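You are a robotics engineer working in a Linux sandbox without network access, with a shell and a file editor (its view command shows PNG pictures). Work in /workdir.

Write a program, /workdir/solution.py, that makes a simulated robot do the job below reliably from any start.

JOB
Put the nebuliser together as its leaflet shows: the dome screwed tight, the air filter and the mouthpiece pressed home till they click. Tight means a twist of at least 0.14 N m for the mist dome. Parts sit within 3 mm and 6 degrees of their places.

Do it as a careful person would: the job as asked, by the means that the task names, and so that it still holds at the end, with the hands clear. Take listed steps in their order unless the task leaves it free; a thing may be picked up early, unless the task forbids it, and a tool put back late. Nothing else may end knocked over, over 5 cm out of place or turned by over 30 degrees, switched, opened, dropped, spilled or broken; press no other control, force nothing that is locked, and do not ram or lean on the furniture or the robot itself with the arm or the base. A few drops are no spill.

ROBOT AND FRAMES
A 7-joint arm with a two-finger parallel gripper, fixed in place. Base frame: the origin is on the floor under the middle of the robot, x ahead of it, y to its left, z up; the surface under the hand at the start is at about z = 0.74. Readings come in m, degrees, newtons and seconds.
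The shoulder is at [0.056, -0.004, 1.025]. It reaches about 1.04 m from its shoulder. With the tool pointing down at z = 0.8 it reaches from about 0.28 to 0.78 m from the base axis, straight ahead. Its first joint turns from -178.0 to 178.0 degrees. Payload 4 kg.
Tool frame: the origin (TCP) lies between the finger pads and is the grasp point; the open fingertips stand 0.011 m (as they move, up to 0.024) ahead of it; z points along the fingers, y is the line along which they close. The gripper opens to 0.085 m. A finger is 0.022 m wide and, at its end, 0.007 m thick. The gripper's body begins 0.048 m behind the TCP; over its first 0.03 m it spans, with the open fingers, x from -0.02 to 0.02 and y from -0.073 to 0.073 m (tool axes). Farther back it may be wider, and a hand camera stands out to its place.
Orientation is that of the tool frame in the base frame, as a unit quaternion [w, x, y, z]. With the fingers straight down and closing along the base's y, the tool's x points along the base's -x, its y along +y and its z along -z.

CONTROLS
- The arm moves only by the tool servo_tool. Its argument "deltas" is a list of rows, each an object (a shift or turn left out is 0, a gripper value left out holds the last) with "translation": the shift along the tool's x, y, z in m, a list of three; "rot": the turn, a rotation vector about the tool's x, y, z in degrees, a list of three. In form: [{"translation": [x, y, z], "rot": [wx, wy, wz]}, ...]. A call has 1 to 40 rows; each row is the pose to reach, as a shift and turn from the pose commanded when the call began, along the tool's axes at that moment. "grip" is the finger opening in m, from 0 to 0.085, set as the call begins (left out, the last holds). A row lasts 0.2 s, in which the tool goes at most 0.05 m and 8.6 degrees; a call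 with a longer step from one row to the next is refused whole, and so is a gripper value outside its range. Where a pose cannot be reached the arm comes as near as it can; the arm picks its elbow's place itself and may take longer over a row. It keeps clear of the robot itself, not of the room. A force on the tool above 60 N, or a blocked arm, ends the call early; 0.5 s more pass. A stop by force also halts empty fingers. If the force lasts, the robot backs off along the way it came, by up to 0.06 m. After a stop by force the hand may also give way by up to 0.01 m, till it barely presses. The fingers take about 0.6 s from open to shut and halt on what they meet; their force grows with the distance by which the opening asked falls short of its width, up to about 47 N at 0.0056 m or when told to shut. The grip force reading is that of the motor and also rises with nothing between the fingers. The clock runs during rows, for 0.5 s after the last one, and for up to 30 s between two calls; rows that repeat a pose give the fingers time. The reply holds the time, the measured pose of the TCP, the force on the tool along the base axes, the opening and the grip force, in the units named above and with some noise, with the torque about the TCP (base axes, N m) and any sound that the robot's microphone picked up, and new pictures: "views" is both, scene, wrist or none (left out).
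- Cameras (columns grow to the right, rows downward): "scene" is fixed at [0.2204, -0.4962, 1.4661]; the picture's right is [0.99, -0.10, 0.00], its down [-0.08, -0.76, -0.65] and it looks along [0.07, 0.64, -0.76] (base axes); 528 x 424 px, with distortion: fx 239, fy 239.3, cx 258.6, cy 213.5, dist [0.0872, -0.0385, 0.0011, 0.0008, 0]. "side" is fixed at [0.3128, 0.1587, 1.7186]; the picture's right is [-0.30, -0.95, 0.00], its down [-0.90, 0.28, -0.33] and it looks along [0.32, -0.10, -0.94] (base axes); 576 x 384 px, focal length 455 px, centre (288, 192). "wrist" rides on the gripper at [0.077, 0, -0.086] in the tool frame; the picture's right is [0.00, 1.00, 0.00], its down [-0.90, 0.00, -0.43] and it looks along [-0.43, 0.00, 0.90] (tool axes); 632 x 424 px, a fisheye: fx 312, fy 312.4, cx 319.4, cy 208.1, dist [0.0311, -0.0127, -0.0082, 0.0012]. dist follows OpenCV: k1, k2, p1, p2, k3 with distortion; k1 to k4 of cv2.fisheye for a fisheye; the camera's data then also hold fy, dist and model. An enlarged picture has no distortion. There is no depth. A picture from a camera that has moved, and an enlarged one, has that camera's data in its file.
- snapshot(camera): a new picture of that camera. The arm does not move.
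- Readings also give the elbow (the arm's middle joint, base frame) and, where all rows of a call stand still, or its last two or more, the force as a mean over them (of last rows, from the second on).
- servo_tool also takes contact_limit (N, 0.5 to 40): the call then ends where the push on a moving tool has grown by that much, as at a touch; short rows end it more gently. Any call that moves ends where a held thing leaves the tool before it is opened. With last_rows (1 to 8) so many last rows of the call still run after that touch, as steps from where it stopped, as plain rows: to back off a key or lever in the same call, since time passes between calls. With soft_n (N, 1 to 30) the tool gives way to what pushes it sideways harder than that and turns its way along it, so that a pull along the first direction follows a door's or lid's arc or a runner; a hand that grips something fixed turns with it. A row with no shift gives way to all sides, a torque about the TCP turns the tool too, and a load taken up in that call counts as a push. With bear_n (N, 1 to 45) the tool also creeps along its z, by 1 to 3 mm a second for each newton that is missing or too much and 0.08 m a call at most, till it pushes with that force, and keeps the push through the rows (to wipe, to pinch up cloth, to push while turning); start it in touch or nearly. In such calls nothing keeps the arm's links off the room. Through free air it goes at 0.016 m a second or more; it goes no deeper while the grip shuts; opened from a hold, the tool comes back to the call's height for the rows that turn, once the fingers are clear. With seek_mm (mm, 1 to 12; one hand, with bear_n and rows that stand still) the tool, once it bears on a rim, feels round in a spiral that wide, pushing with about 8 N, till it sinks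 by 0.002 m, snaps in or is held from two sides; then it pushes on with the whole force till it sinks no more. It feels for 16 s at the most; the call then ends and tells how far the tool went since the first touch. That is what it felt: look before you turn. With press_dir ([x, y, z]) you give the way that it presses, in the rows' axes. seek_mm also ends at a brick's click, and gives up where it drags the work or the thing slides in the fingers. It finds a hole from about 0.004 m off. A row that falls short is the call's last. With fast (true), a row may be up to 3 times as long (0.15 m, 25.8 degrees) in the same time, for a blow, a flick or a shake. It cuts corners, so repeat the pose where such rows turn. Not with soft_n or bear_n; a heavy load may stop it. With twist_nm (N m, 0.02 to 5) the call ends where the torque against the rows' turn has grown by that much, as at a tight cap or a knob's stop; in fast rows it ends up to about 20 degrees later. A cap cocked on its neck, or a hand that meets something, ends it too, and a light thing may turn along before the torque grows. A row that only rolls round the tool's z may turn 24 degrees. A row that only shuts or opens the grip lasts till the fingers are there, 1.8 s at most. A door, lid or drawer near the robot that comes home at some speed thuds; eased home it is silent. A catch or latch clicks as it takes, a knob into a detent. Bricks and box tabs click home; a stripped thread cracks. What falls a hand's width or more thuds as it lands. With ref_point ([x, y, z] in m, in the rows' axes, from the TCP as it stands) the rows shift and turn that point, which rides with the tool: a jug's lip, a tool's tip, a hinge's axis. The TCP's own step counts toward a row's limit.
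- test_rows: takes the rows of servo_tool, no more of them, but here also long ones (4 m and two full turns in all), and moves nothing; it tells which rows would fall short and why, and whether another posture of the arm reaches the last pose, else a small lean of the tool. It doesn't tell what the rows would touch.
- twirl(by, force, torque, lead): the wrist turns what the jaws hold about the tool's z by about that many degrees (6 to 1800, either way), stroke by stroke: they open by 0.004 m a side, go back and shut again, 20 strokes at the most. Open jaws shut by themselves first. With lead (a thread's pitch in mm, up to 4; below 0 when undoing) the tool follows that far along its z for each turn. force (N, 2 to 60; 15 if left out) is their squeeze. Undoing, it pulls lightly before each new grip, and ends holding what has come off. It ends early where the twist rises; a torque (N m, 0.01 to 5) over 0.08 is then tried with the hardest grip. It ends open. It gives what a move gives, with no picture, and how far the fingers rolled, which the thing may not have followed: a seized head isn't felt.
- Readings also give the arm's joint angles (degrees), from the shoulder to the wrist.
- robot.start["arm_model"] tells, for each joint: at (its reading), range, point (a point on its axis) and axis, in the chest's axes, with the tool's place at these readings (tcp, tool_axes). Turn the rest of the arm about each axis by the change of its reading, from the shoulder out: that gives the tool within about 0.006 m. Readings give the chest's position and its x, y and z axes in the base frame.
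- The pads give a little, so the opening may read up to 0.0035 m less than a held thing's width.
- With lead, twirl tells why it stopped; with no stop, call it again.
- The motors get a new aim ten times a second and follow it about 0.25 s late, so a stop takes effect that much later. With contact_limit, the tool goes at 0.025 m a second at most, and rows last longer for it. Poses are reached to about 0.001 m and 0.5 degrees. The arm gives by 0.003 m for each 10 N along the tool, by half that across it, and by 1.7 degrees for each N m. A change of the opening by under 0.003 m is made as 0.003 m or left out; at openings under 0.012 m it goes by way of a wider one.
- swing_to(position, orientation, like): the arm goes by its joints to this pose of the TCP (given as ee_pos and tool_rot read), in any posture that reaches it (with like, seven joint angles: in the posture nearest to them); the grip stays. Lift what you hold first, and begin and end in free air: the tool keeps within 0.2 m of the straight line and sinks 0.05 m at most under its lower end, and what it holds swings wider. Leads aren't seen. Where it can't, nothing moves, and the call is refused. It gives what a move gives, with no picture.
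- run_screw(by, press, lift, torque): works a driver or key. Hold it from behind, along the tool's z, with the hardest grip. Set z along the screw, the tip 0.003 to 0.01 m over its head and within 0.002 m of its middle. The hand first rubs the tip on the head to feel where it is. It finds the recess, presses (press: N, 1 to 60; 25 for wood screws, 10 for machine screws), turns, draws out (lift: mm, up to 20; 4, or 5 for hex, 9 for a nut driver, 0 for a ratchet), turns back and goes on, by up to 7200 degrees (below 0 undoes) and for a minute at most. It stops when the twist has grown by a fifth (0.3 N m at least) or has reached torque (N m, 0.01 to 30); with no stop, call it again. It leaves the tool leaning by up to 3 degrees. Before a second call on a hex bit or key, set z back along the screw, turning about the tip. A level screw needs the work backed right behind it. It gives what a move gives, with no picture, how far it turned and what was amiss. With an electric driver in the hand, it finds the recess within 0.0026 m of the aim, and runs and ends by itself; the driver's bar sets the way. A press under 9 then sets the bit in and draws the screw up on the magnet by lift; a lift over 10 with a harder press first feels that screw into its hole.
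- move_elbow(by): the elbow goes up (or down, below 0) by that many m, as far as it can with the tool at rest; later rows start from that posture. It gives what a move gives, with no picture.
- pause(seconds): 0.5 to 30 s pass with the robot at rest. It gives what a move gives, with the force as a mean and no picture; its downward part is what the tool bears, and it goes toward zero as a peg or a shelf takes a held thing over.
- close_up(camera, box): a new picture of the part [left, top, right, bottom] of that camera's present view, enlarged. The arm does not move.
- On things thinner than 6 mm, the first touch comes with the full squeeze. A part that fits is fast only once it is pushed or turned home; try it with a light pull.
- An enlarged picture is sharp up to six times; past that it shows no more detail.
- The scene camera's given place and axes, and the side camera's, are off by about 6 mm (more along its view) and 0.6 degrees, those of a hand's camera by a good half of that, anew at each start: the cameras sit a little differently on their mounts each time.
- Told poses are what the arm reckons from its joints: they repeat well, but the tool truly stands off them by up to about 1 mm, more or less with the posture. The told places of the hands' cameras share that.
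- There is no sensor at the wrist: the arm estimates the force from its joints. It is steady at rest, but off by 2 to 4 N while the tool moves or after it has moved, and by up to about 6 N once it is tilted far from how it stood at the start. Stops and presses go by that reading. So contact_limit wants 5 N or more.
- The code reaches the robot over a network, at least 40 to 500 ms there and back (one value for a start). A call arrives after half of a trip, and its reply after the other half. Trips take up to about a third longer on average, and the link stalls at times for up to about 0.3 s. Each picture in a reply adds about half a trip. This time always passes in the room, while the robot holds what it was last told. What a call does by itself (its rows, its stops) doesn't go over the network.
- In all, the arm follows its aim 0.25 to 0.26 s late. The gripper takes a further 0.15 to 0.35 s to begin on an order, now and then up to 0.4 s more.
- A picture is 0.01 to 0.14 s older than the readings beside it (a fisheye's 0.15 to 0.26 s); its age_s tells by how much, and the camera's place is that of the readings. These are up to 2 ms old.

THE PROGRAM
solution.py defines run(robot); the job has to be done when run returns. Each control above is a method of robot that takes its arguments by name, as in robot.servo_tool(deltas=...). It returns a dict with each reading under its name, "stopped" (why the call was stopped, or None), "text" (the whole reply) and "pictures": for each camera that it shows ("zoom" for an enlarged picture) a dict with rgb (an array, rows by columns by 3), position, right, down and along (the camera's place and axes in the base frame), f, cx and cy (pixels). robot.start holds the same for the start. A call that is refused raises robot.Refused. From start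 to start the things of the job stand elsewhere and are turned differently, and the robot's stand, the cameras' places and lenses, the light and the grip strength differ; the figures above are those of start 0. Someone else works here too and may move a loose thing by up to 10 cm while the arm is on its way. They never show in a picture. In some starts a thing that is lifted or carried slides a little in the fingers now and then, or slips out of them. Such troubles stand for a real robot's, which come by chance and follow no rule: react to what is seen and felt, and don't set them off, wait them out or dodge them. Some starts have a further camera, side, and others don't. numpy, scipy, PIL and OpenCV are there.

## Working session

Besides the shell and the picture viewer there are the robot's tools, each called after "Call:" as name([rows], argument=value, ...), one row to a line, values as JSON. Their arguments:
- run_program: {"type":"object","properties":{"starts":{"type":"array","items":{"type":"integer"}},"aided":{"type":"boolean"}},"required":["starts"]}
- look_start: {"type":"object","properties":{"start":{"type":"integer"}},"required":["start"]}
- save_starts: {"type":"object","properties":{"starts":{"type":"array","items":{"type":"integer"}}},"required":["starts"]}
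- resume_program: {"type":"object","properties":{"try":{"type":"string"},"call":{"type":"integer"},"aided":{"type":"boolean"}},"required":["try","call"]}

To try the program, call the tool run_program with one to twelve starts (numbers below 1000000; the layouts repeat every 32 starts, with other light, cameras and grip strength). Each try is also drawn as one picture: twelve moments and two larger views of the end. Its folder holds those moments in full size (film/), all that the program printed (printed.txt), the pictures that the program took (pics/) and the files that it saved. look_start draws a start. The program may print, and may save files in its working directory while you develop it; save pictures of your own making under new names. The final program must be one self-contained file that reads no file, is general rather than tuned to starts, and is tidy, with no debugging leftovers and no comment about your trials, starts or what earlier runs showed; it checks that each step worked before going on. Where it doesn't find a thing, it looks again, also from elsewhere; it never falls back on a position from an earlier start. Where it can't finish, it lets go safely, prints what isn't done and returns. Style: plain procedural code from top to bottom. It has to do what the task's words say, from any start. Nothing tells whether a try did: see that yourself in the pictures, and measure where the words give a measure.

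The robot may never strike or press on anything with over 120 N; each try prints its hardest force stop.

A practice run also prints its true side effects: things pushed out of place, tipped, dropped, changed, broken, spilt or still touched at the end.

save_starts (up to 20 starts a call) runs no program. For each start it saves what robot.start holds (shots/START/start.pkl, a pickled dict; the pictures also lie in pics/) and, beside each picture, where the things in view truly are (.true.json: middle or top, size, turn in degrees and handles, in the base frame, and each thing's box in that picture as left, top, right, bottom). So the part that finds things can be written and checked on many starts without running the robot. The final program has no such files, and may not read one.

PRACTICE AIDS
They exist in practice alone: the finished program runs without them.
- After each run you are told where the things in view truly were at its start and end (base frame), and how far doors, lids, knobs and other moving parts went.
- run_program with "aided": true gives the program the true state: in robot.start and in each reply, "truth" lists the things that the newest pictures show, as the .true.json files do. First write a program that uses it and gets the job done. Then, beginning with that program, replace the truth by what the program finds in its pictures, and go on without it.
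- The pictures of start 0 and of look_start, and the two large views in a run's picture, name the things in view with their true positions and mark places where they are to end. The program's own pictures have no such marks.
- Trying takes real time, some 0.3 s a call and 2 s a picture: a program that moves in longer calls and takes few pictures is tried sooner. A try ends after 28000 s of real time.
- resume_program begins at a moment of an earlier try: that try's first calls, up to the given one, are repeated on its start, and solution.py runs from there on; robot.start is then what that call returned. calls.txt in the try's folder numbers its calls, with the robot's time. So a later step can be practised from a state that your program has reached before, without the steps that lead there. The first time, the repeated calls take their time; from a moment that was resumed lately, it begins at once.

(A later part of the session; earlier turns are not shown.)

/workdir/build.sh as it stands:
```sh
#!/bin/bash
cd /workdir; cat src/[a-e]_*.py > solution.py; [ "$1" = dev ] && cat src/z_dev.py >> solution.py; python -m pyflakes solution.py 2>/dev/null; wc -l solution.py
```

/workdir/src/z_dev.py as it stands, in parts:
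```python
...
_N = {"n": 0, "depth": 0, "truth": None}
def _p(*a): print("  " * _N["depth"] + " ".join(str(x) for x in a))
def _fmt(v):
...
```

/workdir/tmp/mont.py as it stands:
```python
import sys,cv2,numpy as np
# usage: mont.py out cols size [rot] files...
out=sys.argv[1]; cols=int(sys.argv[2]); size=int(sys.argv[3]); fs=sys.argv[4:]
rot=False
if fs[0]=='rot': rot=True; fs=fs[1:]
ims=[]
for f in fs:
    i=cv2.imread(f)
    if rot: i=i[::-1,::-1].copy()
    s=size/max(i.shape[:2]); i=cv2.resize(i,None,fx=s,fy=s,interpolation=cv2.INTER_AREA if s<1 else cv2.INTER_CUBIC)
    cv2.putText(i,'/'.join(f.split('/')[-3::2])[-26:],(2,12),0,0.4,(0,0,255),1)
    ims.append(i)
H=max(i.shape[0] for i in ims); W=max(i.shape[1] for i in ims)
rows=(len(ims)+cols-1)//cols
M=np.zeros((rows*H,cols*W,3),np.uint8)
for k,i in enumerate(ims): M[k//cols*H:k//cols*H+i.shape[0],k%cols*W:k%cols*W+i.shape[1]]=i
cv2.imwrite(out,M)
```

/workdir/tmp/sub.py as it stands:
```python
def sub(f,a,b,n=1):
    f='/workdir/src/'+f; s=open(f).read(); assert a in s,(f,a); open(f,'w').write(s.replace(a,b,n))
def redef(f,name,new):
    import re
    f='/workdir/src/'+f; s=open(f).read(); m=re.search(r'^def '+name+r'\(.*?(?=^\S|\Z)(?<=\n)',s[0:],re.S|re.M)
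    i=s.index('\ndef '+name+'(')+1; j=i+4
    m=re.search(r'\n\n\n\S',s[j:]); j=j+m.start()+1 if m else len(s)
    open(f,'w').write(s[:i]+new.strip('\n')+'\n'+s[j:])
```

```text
  seen mouthpiece 0.06 pic 82 <[ 425.8 -410.1  752.8] z[-0.99, 0.01, 0.11] x[-0.11, -0.11, -0.99]> mid [ 393.9 -400.9  755.5]
  > find_all
    > swing_home
      ! 543 swing_to [0.4295, 0.0006, 1.0795] F [1.4, -1.5, 1.1] w 0.0406 q [-7, -6, -6, 109, -1, 56, 1] None []
    < swing_home None 0s
    > inspect mouthpiece
      search 0.35
    < inspect False 5s
    seen mouthpiece 0.13 pic 84 <[ 560.3 -132.   810. ] z[0.0, 0.0, 1.0] x[0.17, 0.99, -0.0]> mid [ 569.1 -133.6  842. ]
    > inspect mouthpiece
      search 0.21
    < inspect False 8s
    seen mouthpiece 0.00 pic 86 <[ 560.3 -132.   810. ] z[0.0, 0.0, 1.0] x[0.17, 0.99, -0.0]> mid [ 569.1 -133.6  842. ]
    > inspect mouthpiece
      search 0.30
    < inspect False 7s
    seen mouthpiece 0.03 pic 88 <[ 560.3 -132.   810. ] z[0.0, 0.0, 1.0] x[0.17, 0.99, -0.0]> mid [ 569.1 -133.6  842. ]
  < find_all None 52s
  > inspect mouthpiece
    search 0.36
  < inspect False 6s
  seen mouthpiece 0.06 pic 90 <[ 560.3 -132.   810. ] z[0.0, 0.0, 1.0] x[0.17, 0.99, -0.0]> mid [ 569.1 -133.6  842. ]
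< fit_part False 126s
> swing_home
  ! 587 swing_to [0.4298, -0.0001, 1.08] F [2.0, -0.3, -0.2] w 0.0406 q [-4, -6, -4, 109, -1, 57, 1] None []
< swing_home None 0s
Not done: mouthpiece

start 8: the program ran to its end; ended at 1281 s after 656 calls; force stops 0; side effects: none; picture: runs/025_start8/film.png
truly, at the start (base frame, m): nebuliser middle [0.583, -0.108, 0.781], turned 165.0 degrees; medicine cup middle [0.683, 0.082, 0.76], turned -70.0 degrees; mist baffle middle [0.605, 0.076, 0.754], turned 35.0 degrees; air filter middle [0.488, 0.064, 0.754], turned 93.0 degrees; mist dome middle [0.714, -0.323, 0.769], turned 15.0 degrees; mouthpiece middle [0.512, -0.21, 0.752], turned 99.0 degrees
truly, at the end (base frame, m): nebuliser middle [0.583, -0.108, 0.781], turned 163.0 degrees; medicine cup middle [0.62, -0.124, 0.816], turned -87.0 degrees; mist baffle middle [0.621, -0.124, 0.843], turned 19.0 degrees; air filter middle [0.52, -0.116, 0.81], turned -66.0 degrees; mist dome middle [0.62, -0.124, 0.852], turned 37.0 degrees; mouthpiece middle [0.622, -0.117, 0.907], turned 163.0 degrees
362,59.2626) 0s
  > choose_move mouthpiece
  < choose_move (<[  0.  -13.4  54.3] z[-0.0, 0.03, -1.0] x[-0.0, -1.0, -0.03]>,0.0246,0.0080) 1s
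  > pick_up mouthpiece
    > reach_for mouthpiece
      reach_for agree 0.93 pic 91 <[490.7 227.2 739.9] z[-0.0, 0.0, 1.0] x[-0.24, 0.97, -0.0]>
      ! 623 servo_tool [0.5039, 0.2307, 0.7941] F [-0.9, -0.2, -1.3] w 0.0425 q [38, 44, 19, 92, -18, 48, 2] None []
    < reach_for True 0s
    ! 626 servo_tool [0.5037, 0.2306, 0.8107] F [-0.7, -0.5, -2.6] w 0.0229 q [39, 43, 19, 92, -18, 50, 2] None []
  < pick_up held 0s
  > deliver
    > choose_end mouthpiece
    < choose_end (<[ 619.2 -122.5  876. ] z[0.0, 0.0, 1.0] x[-0.96, 0.29, 0.0]>,0.0080,True) 0s
    > see_in_hand mouthpiece
    < see_in_hand <[ -0.  -13.3  55.7] z[0.0, 0.04, -1.0] x[-0.0, -1.0, -0.04]> 1s
    hand agree 0.82 pic 92 moved [0.2 0.  1.4] [-0.1  0.2 -0. ]
    ! 632 servo_tool [0.6225, -0.1106, 0.9428] F [0.3, -0.8, 0.4] w 0.0229 q [-7, 40, 7, 67, -3, 73, 86] stopped in row 9: the force on the tool changed by as much as was aske []
    > press_home mouthpiece
      ! 633 pause [0.6223, -0.1103, 0.9431] F [1.5, -2.3, -0.3] w 0.0229 q [-6, 40, 7, 67, -3, 73, 86] None []
      ! 636 servo_tool [0.6225, -0.1103, 0.9411] F [-1.9, -1.5, 9.9] w 0.0229 q [-6, 40, 7, 67, -2, 72, 86] None []
      ! 638 servo_tool [0.6223, -0.1101, 0.9363] F [-3.1, -2.7, 12.8] w 0.0229 q [-6, 40, 7, 68, -2, 72, 86] None []
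      ! 639 servo_tool [0.6224, -0.1101, 0.9359] F [-3.6, -2.3, 15.3] w 0.0229 q [-6, 41, 7, 68, -2, 72, 86] None []
      ! 640 servo_tool [0.6225, -0.1098, 0.9355] F [-4.5, -1.5, 19.0] w 0.0229 q [-6, 41, 7, 68, -2, 71, 86] None []
      ! 641 servo_tool [0.6228, -0.1099, 0.9348] F [-5.5, -1.2, 23.0] w 0.0229 q [-6, 41, 7, 68, -2, 71, 86] None []
      ! 642 servo_tool [0.6229, -0.1098, 0.9344] F [-5.9, -0.8, 25.6] w 0.0229 q [-6, 41, 7, 68, -2, 71, 85] None []
      ! 643 servo_tool [0.6232, -0.1103, 0.9296] F [-5.5, -0.5, 23.8] w 0.0229 q [-6, 41, 7, 68, -2, 70, 86] None ['heard: snap']
    < press_home True 0s
  < deliver True 1s
  > inspect mouthpiece
    search 0.27
  < inspect True 5s
  seen mouthpiece 0.90 pic 94 <[ 618.7 -122.9  876.1] z[0.01, -0.0, 1.0] x[-0.96, 0.28, 0.01]> mid [ 621.6 -114.3  908.1]
  > off_seat mouthpiece
  < off_seat (0.0004,0.0001,0.9011) 0s
< fit_part True 21s
> swing_home
  ! 656 swing_to [0.4303, 0.0001, 1.0799] F [1.3, 0.1, -0.5] w 0.0407 q [0, -6, 0, 109, 0, 57, 0] None []
< swing_home None 0s
The nebuliser is assembled.

start 9: the program ran to its end; ended at 965 s after 418 calls; force stops 0; side effects: none; picture: runs/025_start9/film.png
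truly, at the start (base frame, m): nebuliser middle [0.617, 0.006, 0.781], turned 68.0 degrees; medicine cup middle [0.733, 0.261, 0.76], turned -69.0 degrees; mist baffle middle [0.778, 0.142, 0.754], turned -88.0 degrees; air filter middle [0.761, -0.043, 0.754], turned 162.0 degrees; mist dome middle [0.731, -0.255, 0.769], turned 53.0 degrees; mouthpiece middle [0.579, -0.24, 0.754], turned 96.0 degrees; yellow lead middle [0.592, 0.517, 0.743]; blue lead middle [0.697, 0.424, 0.743]; yellow plug middle [0.698, 0.491, 0.746], turned -90.0 degrees
truly, at the end (base frame, m): nebuliser middle [0.612, -0.001, 0.781], turned 66.0 degrees; medicine cup middle [0.592, -0.035, 0.816], turned -66.0 degrees; mist baffle middle [0.592, -0.034, 0.843], turned -83.0 degrees; air filter middle [0.612, 0.062, 0.81], turned 168.0 degrees; mist dome middle [0.592, -0.036, 0.852], turned -69.0 degrees; mouthpiece middle [0.598, -0.038, 0.907], turned 62.0 degrees; drying peg middle [0.565, -0.18, 0.752], turned -90.0 degrees
 0.0]> mid [606.5 -32.3 889.9]
  > find_all
    > swing_home
      ! 327 swing_to [0.4298, -0.0003, 1.08] F [0.6, 0.6, 0.6] w 0.0404 q [1, -6, 1, 109, 0, 57, 0] None []
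    < swing_home None 0s
    > inspect mouthpiece
      search 0.34
    < inspect False 7s
    seen mouthpiece 0.03 pic 49 <[628.5  70.7 823.7] z[-0.31, 0.95, -0.04] x[0.04, 0.06, 1.0]> mid [610.   98.3 822.9]
    > inspect mouthpiece
      search 0.22
    < inspect False 8s
    seen mouthpiece 0.00 pic 51 <[628.5  70.7 823.7] z[-0.31, 0.95, -0.04] x[0.04, 0.06, 1.0]> mid [610.   98.3 822.9]
    > inspect mouthpiece
    < inspect False 0s
    seen mouthpiece 0.00 pic 53 <[628.5  70.7 823.7] z[-0.31, 0.95, -0.04] x[0.04, 0.06, 1.0]> mid [610.   98.3 822.9]
  < find_all None 40s
  > inspect mouthpiece
    search 0.33
  < inspect False 5s
  seen mouthpiece 0.04 pic 55 <[628.5  70.7 823.7] z[-0.31, 0.95, -0.04] x[0.04, 0.06, 1.0]> mid [610.   98.3 822.9]
  > find_all
    > swing_home
      ! 366 swing_to [0.4297, -0.0002, 1.0799] F [1.8, -0.3, 1.9] w 0.0404 q [2, -6, 2, 109, 0, 57, 0] None []
    < swing_home None 0s
    > inspect nebuliser
      search 0.96
    < inspect True 2s
    seen nebuliser 0.96 pic 57 <[615.4   6.8 739.9] z[0.0, 0.0, 1.0] x[0.42, 0.91, -0.0]> mid [615.4   6.8 780.9]
    > inspect mouthpiece
      ! 391 servo_tool [0.4801, -0.3392, 0.8921] F [-0.2, -0.4, 1.1] w 0.0404 q [-51, 32, -18, 97, 16, 38, -9] None ['heard: thud']
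      ! 392 servo_tool [0.4816, -0.338, 0.8915] F [-0.4, -0.7, 0.8] w 0.0404 q [-52, 32, -18, 98, 15, 37, -8] None []
      search 0.21
    < inspect False 6s
    seen mouthpiece 0.06 pic 59 <[ 540.3 -340.3  754.2] z[-0.01, -1.0, -0.07] x[-0.26, 0.07, -0.96]> mid [ 531.3 -372.3  754.3]
    > inspect mouthpiece
      search 0.29
    < inspect False 8s
    seen mouthpiece 0.00 pic 61 <[ 540.3 -340.3  754.2] z[-0.01, -1.0, -0.07] x[-0.26, 0.07, -0.96]> mid [ 531.3 -372.3  754.3]
    > inspect mouthpiece
      search 0.14
    < inspect False 5s
    seen mouthpiece 0.00 pic 63 <[ 540.3 -340.3  754.2] z[-0.01, -1.0, -0.07] x[-0.26, 0.07, -0.96]> mid [ 531.3 -372.3  754.3]
  < find_all None 50s
  > inspect mouthpiece
    search 0.26
  < inspect False 5s
  seen mouthpiece 0.06 pic 65 <[ 540.3 -340.3  754.2] z[-0.01, -1.0, -0.07] x[-0.26, 0.07, -0.96]> mid [ 531.3 -372.3  754.3]
< fit_part False 120s
> swing_home
  ! 418 swing_to [0.4296, 0.0006, 1.0798] F [0.4, -0.4, 1.4] w 0.0404 q [-5, -6, -5, 109, -1, 56, 1] None []
< swing_home None 0s
Not done: mouthpiece

start 10: the program ran to its end; ended at 602 s after 303 calls; force stops 0; side effects: none; picture: runs/025_start10/film.png
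truly, at the start (base frame, m): nebuliser middle [0.584, -0.03, 0.781], turned -20.0 degrees; medicine cup middle [0.547, 0.124, 0.76], turned 79.0 degrees; mist baffle middle [0.688, 0.121, 0.754], turned 118.0 degrees; air filter middle [0.498, 0.204, 0.754], turned -35.0 degrees; mist dome middle [0.63, -0.207, 0.769], turned 102.0 degrees; mouthpiece middle [0.444, -0.341, 0.752], turned 109.0 degrees; drying peg middle [0.515, -0.28, 0.752], turned -90.0 degrees
truly, at the end (base frame, m): nebuliser middle [0.584, -0.03, 0.781], turned -20.0 degrees; medicine cup middle [0.547, 0.124, 0.76], turned 79.0 degrees; mist baffle middle [0.688, 0.121, 0.754], turned 118.0 degrees; air filter middle [0.542, 0.169, 0.754], turned -2.0 degrees; mist dome middle [0.63, -0.207, 0.769], turned 102.0 degrees; mouthpiece middle [0.444, -0.341, 0.752], turned 109.0 degrees; drying peg middle [0.515, -0.28, 0.752], turned -90.0 degrees
 < choose_move (<[14.5 -0.  28.8] z[-0.87, 0.0, -0.5] x[-0.5, 0.0, 0.87]>,0.0272,0.0080) 0s
  > pick_up air filter
    > reach_for air filter
      ! 256 servo_tool [0.48, 0.3241, 0.8061] F [2.0, 1.1, 0.6] w 0.0432 q [65, 54, 20, 78, 16, 62, 61] None []
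      reach_for agree 0.91 pic 35 <[508.8 278.2 754. ] z[-0.52, 0.85, -0.02] x[-0.01, 0.01, 1.0]>
      ! 259 servo_tool [0.4941, 0.303, 0.7682] F [1.3, 1.4, 1.5] w 0.0432 q [62, 57, 20, 82, 15, 54, 63] None []
    < reach_for True 0s
    ! 262 servo_tool [0.4943, 0.3034, 0.7837] F [0.8, 0.4, -1.4] w 0.0268 q [62, 55, 20, 82, 15, 56, 63] None []
  < pick_up held 0s
  > deliver
    > choose_end air filter
    < choose_end (<[500. 290. 740.] z[0.0, -0.0, 1.0] x[0.5, -0.87, -0.0]>,0.0080,False) 0s
    > see_in_hand air filter
    < see_in_hand <[12.3  0.1 43.4] z[-0.71, 0.0, -0.7] x[-0.7, -0.0, 0.71]> 0s
    hand agree 0.79 pic 36 moved [-6.7 -0.1  9.4] [ 0.  14.4  0. ]
    > choose_end air filter
    < choose_end (<[510. 230. 740.] z[0.0, -0.0, 1.0] x[0.5, -0.87, -0.0]>,0.0080,False) 0s
    > see_in_hand air filter
    < see_in_hand <[15.   0.2 46.7] z[-0.76, -0.0, -0.65] x[-0.65, 0.0, 0.76]> 1s
    hand agree 0.87 pic 37 moved [-2.6 -0.1  3.4] [-0.1 -3.5 -0.1]
    ! 271 servo_tool [0.5175, 0.2166, 0.7843] F [0.8, 1.7, 0.2] w 0.0268 q [-12, 65, -26, 77, -22, 66, 129] None []
  < deliver False 1s
  > inspect air filter
    search 0.06
  < inspect False 2s
  seen air filter 0.02 pic 39 <[509.7 229.6 737.7] z[0.0, -0.0, 1.0] x[0.5, -0.87, -0.0]> mid [509.7 229.6 751.6]
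  > find_all
    > swing_home
      ! 283 swing_to [0.4297, -0.0, 1.0799] F [1.1, 2.1, -1.4] w 0.0432 q [-2, -6, -1, 109, 0, 57, 1] None []
    < swing_home None 0s
  < find_all None 46s
  > inspect air filter
    search 0.87
  < inspect True 1s
  seen air filter 0.87 pic 41 <[541.6 169.6 768. ] z[0.0, -0.0, -1.0] x[-1.0, 0.01, -0.0]> mid [541.7 169.6 754. ]
  > off_seat air filter
  < off_seat (0.2219,-0.0560,179.8200) 0s
  > choose_move air filter
  < choose_move None 0s
< fit_part False 115s
> swing_home
  ! 302 servo_tool [0.557, 0.1747, 1.0932] F [0.8, 1.9, -0.6] w 0.0432 q [20, 45, 4, 32, -3, 117, -1] None ['out of reach, approached as far as the arm can: row 7 (row 7: joint 6 at its end (1 is at the shoulder); short by 0.027 m and 1.0 degrees)']
  ! 303 swing_to [0.4297, 0.0003, 1.0797] F [1.8, 1.4, -0.4] w 0.0432 q [0, -6, 0, 109, 0, 57, 0] None []
< swing_home None 0s
Not done: air filter, medicine cup, mist baffle, mist dome, mouthpiece

start 11: the program ran to its end; ended at 903 s after 419 calls; force stops 0; side effects: none; picture: runs/025_start11/film.png
truly, at the start (base frame, m): nebuliser middle [0.578, 0.025, 0.781], turned 152.0 degrees; medicine cup middle [0.542, 0.274, 0.76], turned -92.0 degrees; mist baffle middle [0.414, -0.027, 0.754], turned -90.0 degrees; air filter middle [0.412, 0.088, 0.754], turned 66.0 degrees; mist dome middle [0.504, -0.126, 0.769], turned 139.0 degrees; mouthpiece middle [0.642, -0.157, 0.752], turned -101.0 degrees; drying peg middle [0.465, -0.23, 0.752], turned -90.0 degrees; nebuliser leaflet middle [0.821, 0.059, 0.873], turned -92.0 degrees
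truly, at the end (base frame, m): nebuliser middle [0.51, 0.045, 0.781], turned 152.0 degrees; medicine cup middle [0.542, 0.023, 0.816], turned -119.0 degrees; mist baffle middle [0.542, 0.023, 0.843], turned -112.0 degrees; air filter middle [0.447, 0.049, 0.81], turned 38.0 degrees; mist dome middle [0.543, 0.022, 0.852], turned -118.0 degrees; mouthpiece middle [0.546, 0.029, 0.907], turned 157.0 degrees; drying peg middle [0.465, -0.23, 0.752], turned -90.0 degrees
, 0.9225] F [-3.7, -1.0, 26.9] w 0.0223 q [-3, 37, -1, 78, -7, 62, 67] None []
      ! 325 servo_tool [0.6191, 0.0166, 0.9175] F [-1.9, 0.6, 23.0] w 0.0223 q [-2, 37, -1, 78, -7, 61, 67] None []
      ! 326 servo_tool [0.6189, 0.0169, 0.916] F [-2.6, 0.4, 25.2] w 0.0223 q [-3, 37, -1, 78, -7, 60, 67] None []
      ! 327 servo_tool [0.6189, 0.0166, 0.9124] F [-2.2, 1.2, 23.8] w 0.0223 q [-3, 38, -1, 79, -7, 60, 67] None ['heard: snap']
    < press_home True 0s
  < deliver True 1s
  > inspect mouthpiece
    search 0.29
  < inspect False 6s
  seen mouthpiece 0.29 pic 49 <[613.    5.6 855.9] z[-0.0, -0.0, 1.0] x[-0.88, 0.47, -0.0]> mid [617.1  13.4 888. ]
  > find_all
    > swing_home
      ! 340 swing_to [0.4298, 0.0003, 1.08] F [-2.7, -1.9, 0.2] w 0.0403 q [0, -6, 0, 109, 0, 57, 0] None []
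    < swing_home None 0s
    > inspect mouthpiece
      search 0.25
    < inspect False 7s
    seen mouthpiece 0.05 pic 51 <[648.5  13.5 810. ] z[-0.0, 0.0, 1.0] x[-0.91, 0.42, -0.0]> mid [652.3  21.6 842. ]
    > inspect mouthpiece
      search 0.49
    < inspect True 6s
    seen mouthpiece 0.49 pic 53 <[645.7 -24.4 839.3] z[-0.83, 0.45, -0.34] x[-0.25, 0.24, 0.94]> mid [614.7 -17.7 829.4]
  < find_all None 40s
  > inspect mouthpiece
    search 0.35
  < inspect False 5s
  seen mouthpiece 0.15 pic 55 <[645.7 -24.4 839.3] z[-0.83, 0.45, -0.34] x[-0.25, 0.24, 0.94]> mid [614.7 -17.7 829.4]
  > find_all
    > swing_home
      ! 375 swing_to [0.4301, 0.0003, 1.0801] F [-0.8, -2.4, 2.2] w 0.0403 q [-3, -6, -2, 109, 0, 57, 0] None []
    < swing_home None 0s
    > inspect mouthpiece
      search 0.28
    < inspect False 5s
    seen mouthpiece 0.08 pic 57 <[632.5 -19.  833.1] z[-0.69, 0.72, -0.09] x[-0.13, -0.25, -0.96]> mid [616.7   9.8 827.8]
    > inspect mouthpiece
      search 0.22
    < inspect False 6s
    seen mouthpiece 0.00 pic 59 <[632.5 -19.  833.1] z[-0.69, 0.72, -0.09] x[-0.13, -0.25, -0.96]> mid [616.7   9.8 827.8]
    > inspect mouthpiece
      search 0.26
    < inspect False 6s
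    seen mouthpiece 0.00 pic 61 <[632.5 -19.  833.1] z[-0.69, 0.72, -0.09] x[-0.13, -0.25, -0.96]> mid [616.7   9.8 827.8]
  < find_all None 47s
  > inspect mouthpiece
  < inspect False 0s
  seen mouthpiece 0.00 pic 63 <[632.5 -19.  833.1] z[-0.69, 0.72, -0.09] x[-0.13, -0.25, -0.96]> mid [616.7   9.8 827.8]
< fit_part False 127s
> swing_home
  ! 419 swing_to [0.4298, 0.0002, 1.08] F [-0.7, -1.3, 1.4] w 0.0403 q [-3, -6, -3, 109, 0, 57, 1] None []
< swing_home None 0s
Not done: mouthpiece

start 12: the program ran to its end; ended at 723 s after 332 calls; force stops 0; side effects: none; picture: runs/025_start12/film.png
truly, at the start (base frame, m): nebuliser middle [0.662, -0.253, 0.781], turned 84.0 degrees; medicine cup middle [0.745, 0.177, 0.76], turned 80.0 degrees; mist baffle middle [0.485, 0.234, 0.754], turned 169.0 degrees; air filter middle [0.57, 0.141, 0.754], turned -150.0 degrees; mist dome middle [0.617, -0.05, 0.769], turned -175.0 degrees; mouthpiece middle [0.71, 0.018, 0.752], turned -74.0 degrees
truly, at the end (base frame, m): nebuliser middle [0.662, -0.253, 0.781], turned 83.0 degrees; medicine cup middle [0.653, -0.292, 0.816], turned 52.0 degrees; mist baffle middle [0.653, -0.291, 0.843], turned 162.0 degrees; air filter middle [0.643, -0.192, 0.81], turned 157.0 degrees; mist dome middle [0.652, -0.292, 0.852], turned -127.0 degrees; mouthpiece middle [0.66, -0.293, 0.907], turned 83.0 degrees; drying peg middle [0.515, -0.23, 0.752], turned -90.0 degrees
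1.4] z[0.0, -0.01, -1.0] x[-0.0, -1.0, 0.01]> 1s
    hand agree 0.85 pic 43 moved [ 0.5 -0.   8.4] [-0.  12.1 -0. ]
    > choose_end mouthpiece
    < choose_end (<[511.1  20.  740. ] z[0.0, 0.0, 1.0] x[0.0, 1.0, -0.0]>,0.0080,False) 0s
    > see_in_hand mouthpiece
    < see_in_hand <[ -0.1 -12.1  55.4] z[0.0, -0.21, -0.98] x[-0.0, -0.98, 0.21]> 1s
    hand agree 0.80 pic 44 moved [-1.2 -0.  -7.1] [  0.  -11.5   0. ]
    > choose_end mouthpiece
    < choose_end (<[ 652.3 -292.   876. ] z[0.0, 0.0, 1.0] x[0.12, 0.99, 0.0]>,0.0080,True) 0s
    > see_in_hand mouthpiece
    < see_in_hand <[ -0.1 -15.6  61.7] z[-0.0, 0.01, -1.0] x[0.0, -1.0, -0.01]> 1s
    hand agree 0.81 pic 45 moved [ 1.6 -0.   7.6] [ 0.  12.7  0. ]
    > choose_end mouthpiece
    < choose_end (<[511.1  20.  740. ] z[0.0, 0.0, 1.0] x[0.0, 1.0, -0.0]>,0.0080,False) 0s
    > see_in_hand mouthpiece
    < see_in_hand <[ -0.1 -13.6  58.8] z[-0.0, -0.14, -0.99] x[-0.0, -0.99, 0.14]> 1s
    hand agree 0.80 pic 46 moved [-2.   0.  -3.9] [-0.  -8.7 -0. ]
    > choose_end mouthpiece
    < choose_end (<[ 652.3 -292.   876. ] z[0.0, 0.0, 1.0] x[0.12, 0.99, 0.0]>,0.0080,True) 0s
    > see_in_hand mouthpiece
    < see_in_hand <[ -0.1 -12.3  56. ] z[-0.0, -0.21, -0.98] x[0.0, -0.98, 0.21]> 1s
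    hand agree 0.77 pic 47 moved [ 0.1 -0.1 -3.1] [ 0.  -3.9  0.2]
    ! 312 servo_tool [0.664, -0.2933, 0.9387] F [-1.8, -2.2, -4.2] w 0.0226 q [-12, 49, 37, 59, -35, 70, 38] stopped in row 13: the force on the tool changed by as much as was ask []
    > press_home mouthpiece
      ! 313 pause [0.6643, -0.2933, 0.9398] F [-2.5, -2.0, -4.0] w 0.0226 q [-12, 49, 37, 59, -35, 70, 38] None []
      ! 318 servo_tool [0.6643, -0.2935, 0.9347] F [-3.7, -1.0, 11.0] w 0.0226 q [-12, 49, 36, 59, -35, 69, 38] None []
      ! 319 servo_tool [0.6644, -0.2936, 0.9301] F [-1.4, 0.2, 10.4] w 0.0226 q [-12, 49, 36, 60, -35, 68, 39] None ['heard: snap']
    < press_home True 0s
  < deliver True 4s
  > inspect mouthpiece
    ! 329 move_elbow [0.6039, -0.1906, 1.0015] F [-3.7, -3.0, -1.6] w 0.0406 q [27, 32, 39, 95, 31, 42, -40] None []
    search 0.10
  < inspect True 7s
  seen mouthpiece 0.93 pic 49 <[ 651.9 -292.   877.3] z[0.03, 0.0, 1.0] x[0.12, 0.99, -0.01]> mid [ 661.6 -293.   909. ]
  > off_seat mouthpiece
  < off_seat (0.0007,0.0010,1.4569) 0s
< fit_part True 24s
> swing_home
  ! 332 swing_to [0.4298, 0.0005, 1.0801] F [0.7, -1.1, -1.7] w 0.0406 q [0, -6, 0, 109, 0, 57, 0] None []
< swing_home None 0s
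The nebuliser is assembled.
```

```bash
cd /workdir; python - <<'E'
import sys; sys.path.insert(0,'tmp')
from sub import *
sub('z_dev.py','''def _p(*a): print("  " * _N["depth"] + " ".join(str(x) for x in a))''','''_LOG = open("log.txt", "w")
def _p(*a): print(" " * _N["depth"] + " ".join(str(x) for x in a), file=_LOG, flush=True)''')
E
cat > tmp/lg.sh <<'E'
#!/bin/bash
# lg.sh run [from-pattern]
f=/workdir/runs/$1/log.txt; [ -f $f ] || f=/workdir/runs/$1/printed.txt
grep -v "^ *> \|^ *search\|< inspect\|< see_in_hand\|< reach_for True\|swing" $f | sed -E 's/^ +//; s/ None \[\]//; s/stopped in row ([0-9]+): the force on the tool changed.*/TOUCH\1/; s/servo_tool //; s/ q \[[^]]*\]//; s/ [0-9]+s$//' | cut -c1-170
E
chmod +x tmp/lg.sh; grep -h twists runs/025_*/printed.txt; tmp/lg.sh 025_start0 | awk '/seen mouthpiece/{f=1} f' | grep -v "^! .*F \[[^]]*\] w [0-9.]*$" | head -120
```

```text
twists 0.05 [0.19, 0.18, 0.36, 0.22, 0.27, 0.4]
twists 0.05 [0.26, 0.23, 0.29, 0.27]
twists -0.04 [0.24, 0.3, 0.23, 0.0, 0.18, 0.25, 0.29, 0.64]
twists -0.1 [0.22, 0.27, 0.26]
twists 0.07 [0.1, 0.14, 0.15, 0.44, 0.74]
twists 0.06 [0.24, 0.14, 0.13, 0.16, 0.18, 0.36, 0.61]
twists 0.06 [0.18, 0.19, 0.15, 0.2, 0.11, 0.18, 0.44, 0.76]
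twists 0.01 [0.24, 0.18, 0.24, 0.17, 0.24, 0.21, 0.54, 0.77]
twists 0.16 [0.08, 0.04, 0.06, 0.06, 0.05, 0.3, 0.64]
twists 0.06 [0.11, 0.21, 0.24, 0.17, 0.19, 0.37, 0.68]
twists -0.17 [0.2, 0.24, 0.2, 0.25, 0.28, 0.29]
seen mouthpiece 0.82 pic 2 <[ 617.  -204.2  754.4] z[0.38, -0.92, -0.09] x[-0.12, 0.05, -0.99]> mid [ 621.1 -237.2  752.4]
< find_all None
seen nebuliser 0.90 pic 4 <[715.7 -52.8 739.5] z[-0.0, 0.0, 1.0] x[-0.06, 1.0, -0.0]> mid [715.7 -52.8 780.5]
seen air filter 0.88 pic 6 <[599.5 279.9 740. ] z[0.0, 0.0, 1.0] x[1.0, 0.0, -0.0]> mid [599.5 279.9 754. ]
< off_seat (0.2896,-0.0555,0.0002)
< choose_move (<[-1.7  0.  40.1] z[0.09, 0.0, -1.0] x[1.0, 0.0, 0.09]>,0.0272,0.0080)
reach_for agree 0.88 pic 7 <[599.6 280.1 740. ] z[0.0, 0.0, 1.0] x[1.0, 0.0, -0.0]>
< pick_up held
< choose_end (<[686.2   3.5 795.5] z[-0.0, 0.0, 1.0] x[1.0, 0.06, -0.0]>,0.0080,True)
! 58 [0.6342, 0.1649, 0.8283] F [1.8, 1.5, 2.7] w 0.0192 stopped in row 8: the held thing left the tool; the commanded pose is  []
< deliver False
seen air filter 0.00 pic 9 <[634.2 164.9 740. ] z[0.0, 0.0, 1.0] x[1.0, 0.0, -0.0]> mid [634.2 164.9 754. ]
seen air filter 0.89 pic 11 <[592.5 267.5 768. ] z[0.0, -0.0, -1.0] x[-1.0, 0.0, -0.0]> mid [592.6 267.5 754. ]
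seen mouthpiece 0.83 pic 13 <[ 617.1 -204.3  754.3] z[0.38, -0.92, -0.08] x[-0.11, 0.04, -0.99]> mid [ 621.1 -237.2  752.4]
< find_all None
seen air filter 0.88 pic 15 <[592.5 267.4 768. ] z[0.0, 0.0, -1.0] x[-1.0, -0.05, -0.0]> mid [592.5 267.4 754. ]
< off_seat (0.2796,-0.0555,179.8201)
< choose_move (<[11.3 -0.   0.8] z[-0.57, 0.0, 0.82] x[0.82, -0.0, 0.57]>,0.0272,0.0080)
reach_for agree 0.79 pic 16 <[594.2 267.2 768. ] z[0.0, 0.0, -1.0] x[-1.0, -0.05, -0.0]>
< pick_up held
< choose_end (<[560.  -74.  753.6] z[0.0, 1.0, 0.0] x[-0.0, -0.0, 1.0]>,0.0080,False)
hand agree 0.81 pic 17 moved [-1.3 -0.1  1.9] [ 0.1 -0.3 -0.1]
< deliver False
seen air filter 0.79 pic 19 <[560.2 -73.5 753.8] z[-0.0, 1.0, -0.01] x[-0.0, 0.01, 1.0]> mid [560.1 -59.6 753.6]
< off_seat (0.1403,-0.0559,90.6809)
< choose_move (<[13.5  0.  18.1] z[-0.98, 0.0, 0.17] x[-0.17, 0.0, -0.98]>,0.0272,0.0080)
reach_for agree 0.83 pic 20 <[560.9 -73.2 753.8] z[0.01, 1.0, -0.01] x[0.0, 0.01, 1.0]>
< pick_up held
! test row 34, 35, 36, 37, 38 (row 34: joint 7 at its end (1 is at the shoulder); short by 0.001 m and 59.0 degrees; another posture of the arm reaches the last pose)
! test row 34, 35, 36, 37, 38 (row 34: joint 7 at its end (1 is at the shoulder); short by 0.001 m and 54.0 degrees; another posture of the arm reaches the last pose)
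! test row 33, 34, 35, 36, 37, 38, 39, 40 (row 33: joint 7 at its end (1 is at the shoulder); short by 0.002 m and 74.0 degrees; another posture of the arm reaches the
< choose_end (<[563.6 156.5 753.6] z[-0.26, 0.97, 0.0] x[0.0, -0.0, 1.0]>,0.0080,False)
hand agree 0.65 pic 21 moved [ 5.2  0.1 -2.5] [-0.1 36.5 -0.1]
< choose_end None
hand agree 0.67 pic 22 moved [5.7 0.2 0.4] [-0.1 26.2 -0.1]
< choose_end None
hand agree 0.07 pic 23 moved [0. 0. 0.] [-0.  0. -0.]
! 151 [0.5616, -0.0643, 0.8223] F [2.5, -1.1, 1.7] w 0.0262 TOUCH9
! 152 [0.5619, -0.0641, 0.8218] F [-0.1, -1.8, 3.6] w 0.0262 TOUCH3
< deliver False
seen air filter 0.04 pic 25 <[560.7 -73.6 802.2] z[0.0, 1.0, -0.02] x[-0.0, 0.02, 1.0]> mid [560.8 -59.6 802. ]
! 163 [0.5753, -0.0614, 1.0984] F [-2.3, -0.7, 2.2] w 0.0437 None ['out of reach, approached as far as the arm can: row 5 (row 5: joint 6 at its end (1 is at the shoulder
seen air filter 0.74 pic 27 <[560.6 -47.6 749.8] z[0.01, 0.97, 0.25] x[-0.0, -0.25, 0.97]> mid [560.8 -34.1 753.2]
seen mouthpiece 0.83 pic 29 <[ 616.9 -204.4  754.4] z[0.38, -0.92, -0.09] x[-0.13, 0.04, -0.99]> mid [ 621.  -237.3  752.4]
< find_all None
seen air filter 0.74 pic 31 <[560.5 -47.5 749.7] z[0.01, 0.97, 0.25] x[-0.0, -0.25, 0.97]> mid [560.7 -33.9 753.1]
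< off_seat (0.1303,-0.0564,75.6373)
< choose_move (<[11.1 -0.  25.7] z[-0.91, 0.0, -0.42] x[-0.42, 0.0, 0.91]>,0.0272,0.0080)
reach_for agree 0.81 pic 32 <[561.3 -48.8 749.6] z[0.01, 0.97, 0.25] x[-0.0, -0.25, 0.97]>
< pick_up held
< choose_end (<[670. 140. 740.] z[-0.0, 0.0, 1.0] x[-0.5, 0.87, -0.0]>,0.0080,False)
hand agree 0.77 pic 33 moved [-0.6 -0.   1.1] [0.1 1.6 0.1]
< deliver False
seen air filter 0.90 pic 35 <[669.5 140.5 740. ] z[0.0, 0.0, 1.0] x[1.0, 0.0, -0.0]> mid [669.5 140.5 754. ]
< off_seat (0.1377,-0.0556,0.0002)
< choose_move (<[-1.7  0.  40.1] z[0.09, 0.0, -1.0] x[1.0, 0.0, 0.09]>,0.0272,0.0080)
reach_for agree 0.86 pic 36 <[669.3 140.7 740. ] z[0.0, 0.0, 1.0] x[1.0, 0.0, -0.0]>
< pick_up held
< choose_end (<[685.5   3.7 795.6] z[-0.0, 0.0, 1.0] x[1.0, 0.06, -0.0]>,0.0080,True)
hand agree 0.83 pic 37 moved [-0.5 -0.1  1. ] [-0.  -0.4 -0. ]
! 247 [0.6837, 0.0027, 0.8357] F [-11.5, -0.2, 29.9] w 0.0269 None ['heard: snap']
< press_home True
< deliver True
seen air filter 0.91 pic 39 <[686.6   3.9 796.1] z[-0.04, -0.02, 1.0] x[1.0, 0.06, 0.05]> mid [686.    3.6 810.1]
< off_seat (0.0005,0.0001,2.7411)
< fit_part True
seen medicine cup 0.98 pic 41 <[677.3 336.4 739.6] z[0.0, -0.0, 1.0] x[1.0, -0.0, -0.0]> mid [677.3 336.4 759.6]
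< off_seat (0.4312,-0.0564,0.0002)
< choose_move (<[-3.  -1.7 53.3] z[0.15, 0.09, -0.98] x[0.85, 0.49, 0.17]>,0.0420,0.0080)
reach_for agree 1.00 pic 42 <[677.5 336.2 739.9] z[0.0, -0.0, 1.0] x[1.0, -0.0, -0.0]>
< pick_up held
< choose_end (<[713.  -93.4 796. ] z[0.0, 0.0, 1.0] x[0.75, -0.66, 0.0]>,0.0080,True)
hand agree 0.95 pic 43 moved [-1.1 -0.2  0.9] [ 0.1 -0.6  0. ]
< deliver False
seen medicine cup 0.97 pic 45 <[713.6 -92.7 796.4] z[0.0, 0.0, 1.0] x[0.75, -0.66, 0.0]> mid [713.6 -92.7 816.4]
< off_seat (0.0004,0.0004,0.2206)
< fit_part True
seen mist baffle 0.95 pic 47 <[765.4 229.9 739.8] z[0.0, -0.0, 1.0] x[1.0, -0.0, -0.0]> mid [765.4 229.9 753.9]
< off_seat (0.3268,-0.0892,0.0002)
< choose_move (<[-2.8 -0.8 36.6] z[0.25, 0.07, -0.97] x[0.93, 0.25, 0.26]>,0.0128,0.0080)
reach_for agree 0.97 pic 48 <[765.3 229.7 740.1] z[0.0, -0.0, 1.0] x[1.0, -0.0, -0.0]>
< pick_up held
< choose_end (<[713.3 -92.7 829. ] z[0.0, 0.0, 1.0] x[0.75, -0.66, 0.0]>,0.0080,True)
hand agree 0.88 pic 49 moved [ 0.9 -0.1 -0.3] [ 0.1 -1.7  0. ]
! 312 [0.7096, -0.0911, 0.8645] F [0.3, -1.1, 1.7] w 0.0129 TOUCH16
< deliver False
seen mist baffle 0.96 pic 51 <[713.4 -92.4 829.5] z[-0.0, -0.0, 1.0] x[0.75, -0.66, -0.0]> mid [713.3 -92.5 843.6]
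< off_seat (0.0003,0.0005,0.2595)
< fit_part True
seen mist dome 0.78 pic 53 <[570.3  33.1 769.5] z[-0.7, 0.72, -0.01] x[-0.01, 0.01, 1.0]> mid [541.6  62.5 769. ]
< off_seat (0.2311,-0.0830,90.6882)
< choose_move (<[-1.5  0.  34.7] z[-0.77, 0.0, -0.64] x[-0.64, 0.0, 0.77]>,0.0586,0.0080)
reach_for agree 0.77 pic 54 <[570.6  32.6 770. ] z[-0.7, 0.72, -0.01] x[-0.01, 0.01, 1.0]>
< pick_up held
! test row 35, 36, 37, 38 (row 35: joint 7 at its end (1 is at the shoulder); short by 0.001 m and 58.0 degrees; another posture of the arm reaches the last pose)
< choose_end (<[620. 190. 740.] z[0.0, -0.0, 1.0] x[0.26, -0.97, -0.0]>,0.0080,False)
hand agree 0.92 pic 55 moved [ 0.2  0.1 -0.5] [ 0.6 -0.3  0.7]
< deliver False
seen mist dome 0.88 pic 57 <[619.3 190.8 740.1] z[0.0, -0.0, 1.0] x[1.0, -0.0, -0.0]> mid [619.3 190.8 781.1]
< off_seat (0.2985,-0.0709,0.0002)
! test row 28, 29, 30, 31 (row 28: joint 7 at its end (1 is at the shoulder); short by 0.017 m and 2.0 degrees; another posture of the arm reaches the last pose)
! test row 28, 29, 30 (row 28: joint 7 at its end (1 is at the shoulder); short by 0.023 m and 6.0 degrees; another posture of the arm reaches the last pose)
! test row 25, 26, 27, 28, 29, 30 (row 25: joint 7 at its end (1 is at the shoulder); short by 0.025 m and 5.0 degrees; another posture of the arm reaches the last pos
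! test row 31, 32, 33, 34, 35, 36 (row 31: joint 7 at its end (1 is at the shoulder); short by 0.022 m and 5.0 degrees; another posture of the arm reaches the last pos
! test row 23, 24, 25, 26, 27, 28, 29, 30, 31, 32 (row 23: joint 7 at its end (1 is at the shoulder); short by 0.027 m and 3.0 degrees; another posture of the arm reac
! test row 14, 15, 16, 17, 18, 19, 20, 21, 22, 23, 24, 25, 26, 27, 28, 29, 30, 31, 32, 33, 34 (row 14: joint 7 at its end (1 is at the shoulder); short by 0.01 m and 6
! test row 34, 35, 36, 37 (row 34: joint 7 at its end (1 is at the shoulder); short by 0.008 m and 3.0 degrees; another posture of the arm reaches the last pose)
< choose_move (<[-0.4  0.  39.4] z[0.17, 0.0, -0.98] x[0.98, 0.0, 0.17]>,0.0586,0.0080)
reach_for agree 0.64 pic 58 <[619.2 190.8 740.2] z[0.0, -0.0, 1.0] x[1.0, -0.0, -0.0]>
< pick_up held
! test row 11, 12, 13, 14, 15, 16, 17, 18 (row 11: joint 7 at its end (1 is at the shoulder); short by 0.004 m and 1.0 degrees; another posture of the arm reaches the 
< choose_end (<[713.  -92.6 811. ] z[0.0, 0.0, 1.0] x[0.45, 0.9, 0.0]>,0.0080,True)
hand agree 0.71 pic 59 moved [ 0.2 -0.1  0.9] [ 0.2 -1.9  0. ]
! 385 [0.713, -0.0952, 0.8571] F [-0.4, 0.7, 3.6] w 0.057 TOUCH4
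< deliver False
seen mist dome 0.90 pic 61 <[713.2 -92.6 817.4] z[0.0, 0.0, 1.0] x[0.45, 0.89, -0.0]> mid [713.2 -92.6 858.4]
< off_seat (0.0002,0.0064,0.0943)
< off_seat (0.0002,0.0064,0.0943)
! 400 [0.697, -0.0776, 0.9406] F [1.7, -0.8, 1.9] w 0.0711 None ['out of reach, approached as far as the arm can: row 11 (row 11: joint 7 at its end (1 is at the shoulder
! 402 [0.6971, -0.0773, 0.9409] F [1.6, -0.8, 1.9] w 0.0711 None ['out of reach, approached as far as the arm can: row 1 (row 1: joint 7 at its end (1 is at the shoulder)
```

```bash
cd /workdir; cat > tmp/lg.sh <<'E'
#!/bin/bash
f=/workdir/runs/$1/log.txt; [ -f $f ] || f=/workdir/runs/$1/printed.txt
grep -v "^ *> \|^ *search\|< inspect\|< see_in_hand\|< reach_for True\|swing\|off_seat\|pick_up held\|deliver False" $f | sed -E 's/^ +//; s/ None \[\]//; s/stopped in row ([0-9]+): the force on the tool changed.*/TOUCH\1/; s/servo_tool //; s/ q \[[^]]*\]//; s/ [0-9]+s$//; s/ mid \[.*//; s/^! test row [0-9, ]*\(row [0-9]*: ([^(;]*).*/! test \1/; s/out of reach, approached as far as the arm can/OOR/; s/ \(1 is at the shoulder\)//; s/-0\.0\b/0/g; s/\b0\.0\b/0/g; s/, /,/g' | grep -v "^! [0-9]* \[.*F \[[^]]*\] w [0-9.]*$" | uniq | cut -c1-150
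E
tmp/lg.sh 025_start0 | awk '/pic 61/{f=1} f'; R=runs/025_start0; python tmp/mont.py tmp/m.png 4 400 $R/d02[1-3]*.jpg $R/d08[3-9]*.jpg $R/d09[0-2]*.jpg
```

```text
seen mist dome 0.90 pic 61 <[713.2 -92.6 817.4] z[0,0,1.0] x[0.45,0.89,0]>
! 400 [0.697,-0.0776,0.9406] F [1.7,-0.8,1.9] w 0.0711 None ['OOR: row 11 (row 11: joint 7 at its end; short by 0.01 m and 5.0 degrees)']
! 401 move_elbow [0.6971,-0.0773,0.941] F [1.6,-0.7,2.0] w 0.0711
! 402 [0.6971,-0.0773,0.9409] F [1.6,-0.8,1.9] w 0.0711 None ['OOR: row 1 (row 1: joint 7 at its end; short by 0.007 m and 4.0 degrees)']
< reach_for False
< screw_dome False
! 404 [0.6957,-0.0773,0.9592] F [1.0,1.7,2.7] w 0.0711 None ['OOR: row 1 (row 1: joint 7 at its end; short by 0.01 m and 1.0 degrees)']
seen mist dome 0.87 pic 63 <[713.3 -93.2 817.3] z[0,0,1.0] x[-0.06,1.0,0]>
reach_for agree 0.59 pic 64 <[713.8 -93.  817.3] z[0,0,1.0] x[-0.06,1.0,0]>
! 421 twirl [0.7141,-0.0933,0.8528] F [0.3,1.3,0.9] w 0.0707 the twist at the wrist rose to the torque asked for []
twists 0.05 [0.19,0.18,0.36,0.22,0.27,0.4]
seen nebuliser 0.99 pic 66 <[715.9 -52.3 739.2] z[0,0,1.0] x[-0.05,1.0,0]>
< screw_dome True
seen mist dome 0.88 pic 68 <[713.4 -92.5 810.9] z[0,0,1.0] x[1.0,0,0]>
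< fit_part True
seen mouthpiece 0.84 pic 70 <[ 617.1 -204.7  754.6] z[0.38,-0.92,-0.07] x[-0.09,0.04,-1.0]>
< choose_move (<[-17.5 -23.9  56.4] z[0.82,0.42,-0.39] x[0.57,-0.6,0.56]>,0.0246,0.0080)
reach_for agree 0.92 pic 71 <[ 617.9 -205.7  755.4] z[0.38,-0.92,-0.09] x[-0.11,0.05,-0.99]>
< choose_end (<[551.4 302.3 740. ] z[0,0,1.0] x[0.26,0.97,0]>,0.0080,False)
! 472 move_elbow [0.5694,0.2787,0.8189] F [1.2,-1.4,1.3] w 0.0231
hand agree 0.81 pic 72 moved [ 0.  -0.1  0.7] [-0.4  0.5 -0.4]
seen mouthpiece 0.92 pic 74 <[550.9 302.8 740.2] z[0,0,1.0] x[0.26,0.97,0]>
< choose_move (<[  0.  -11.3  54.1] z[0,-0.22,-0.97] x[0,-0.97,0.22]>,0.0246,0.0080)
reach_for agree 0.93 pic 75 <[551.1 303.1 740. ] z[0,0,1.0] x[0.26,0.96,0]>
< choose_end (<[713.2 -92.3 876. ] z[0,0,1.0] x[-0.05,1.0,0]>,0.0080,True)
! 498 [0.6339,0.1258,0.8817] F [0.1,0.5,1.0] w 0.0164 stopped in row 11: the held thing left the tool; the commanded pose is ['heard: thud']
seen mouthpiece 0.00 pic 77 <[633.9 134.7 740. ] z[0,0,1.0] x[1.0,0,0]>
seen mouthpiece 0.06 pic 79 <[681.6   3.7 810. ] z[0,0,1.0] x[0.01,-1.0,0]>
seen mouthpiece 0.00 pic 81 <[681.6   3.7 810. ] z[0,0,1.0] x[0.01,-1.0,0]>
seen mouthpiece 0.51 pic 83 <[576. 171. 757.] z[-0.98,0.03,-0.18] x[0.18,0.28,-0.94]>
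< find_all None
seen mouthpiece 0.84 pic 85 <[575.8 171.1 757.7] z[-0.98,0.03,-0.21] x[0.04,1.0,-0.04]>
< choose_move (<[ -0.  -24.5  51.2] z[0,0.92,-0.39] x[0,0.39,0.92]>,0.0246,0.0080)
reach_for agree 0.99 pic 86 <[576.1 170.3 757.5] z[-0.98,0.04,-0.21] x[0.05,1.0,-0.04]>
< choose_end (<[577.7 308.6 740. ] z[0,0,1.0] x[0.97,0.26,0]>,0.0080,False)
! 561 move_elbow [0.5507,0.2259,0.8162] F [0.1,1.1,1.7] w 0.0227
hand agree 0.78 pic 87 moved [-1.3 -0.1  0.2] [ 0.1  3.4 -0. ]
seen mouthpiece 0.89 pic 89 <[576.6 310.1 740.3] z[0,0,1.0] x[0.97,0.25,0]>
< choose_move (<[  0.  -11.3  54.1] z[0,-0.22,-0.97] x[0,-0.97,0.22]>,0.0246,0.0080)
reach_for agree 0.94 pic 90 <[577.5 311.  740. ] z[0,0,1.0] x[0.97,0.25,0]>
< choose_end (<[712.8 -93.1 876. ] z[0,0,1.0] x[-0.05,1.0,0]>,0.0080,True)
hand agree 0.78 pic 91 moved [ 0.2 -0.1  0.6] [-0.   0.9  0. ]
! 593 [0.7251,-0.0925,0.9424] F [0.5,1.2,3.5] w 0.0227 TOUCH8
! 594 pause [0.7251,-0.0925,0.9426] F [0.3,1.3,3.5] w 0.0227
! 612 [0.7272,-0.0926,0.932] F [-4.0,1.3,3.3] w 0.0227 stopped in row 4: the arm was blocked; the commanded pose is now the m []
< press_home False
! 616 [0.7288,-0.0926,0.9748] F [-0.4,0.5,1.5] w 0.0403 None ['heard: thud']
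seen mouthpiece 0.48 pic 92 <[ 799.7 -115.5  773.8] z[-0.95,-0.23,-0.19] x[-0.02,-0.6,0.8]>
< choose_move None
< fit_part False
Not done: mouthpiece
```

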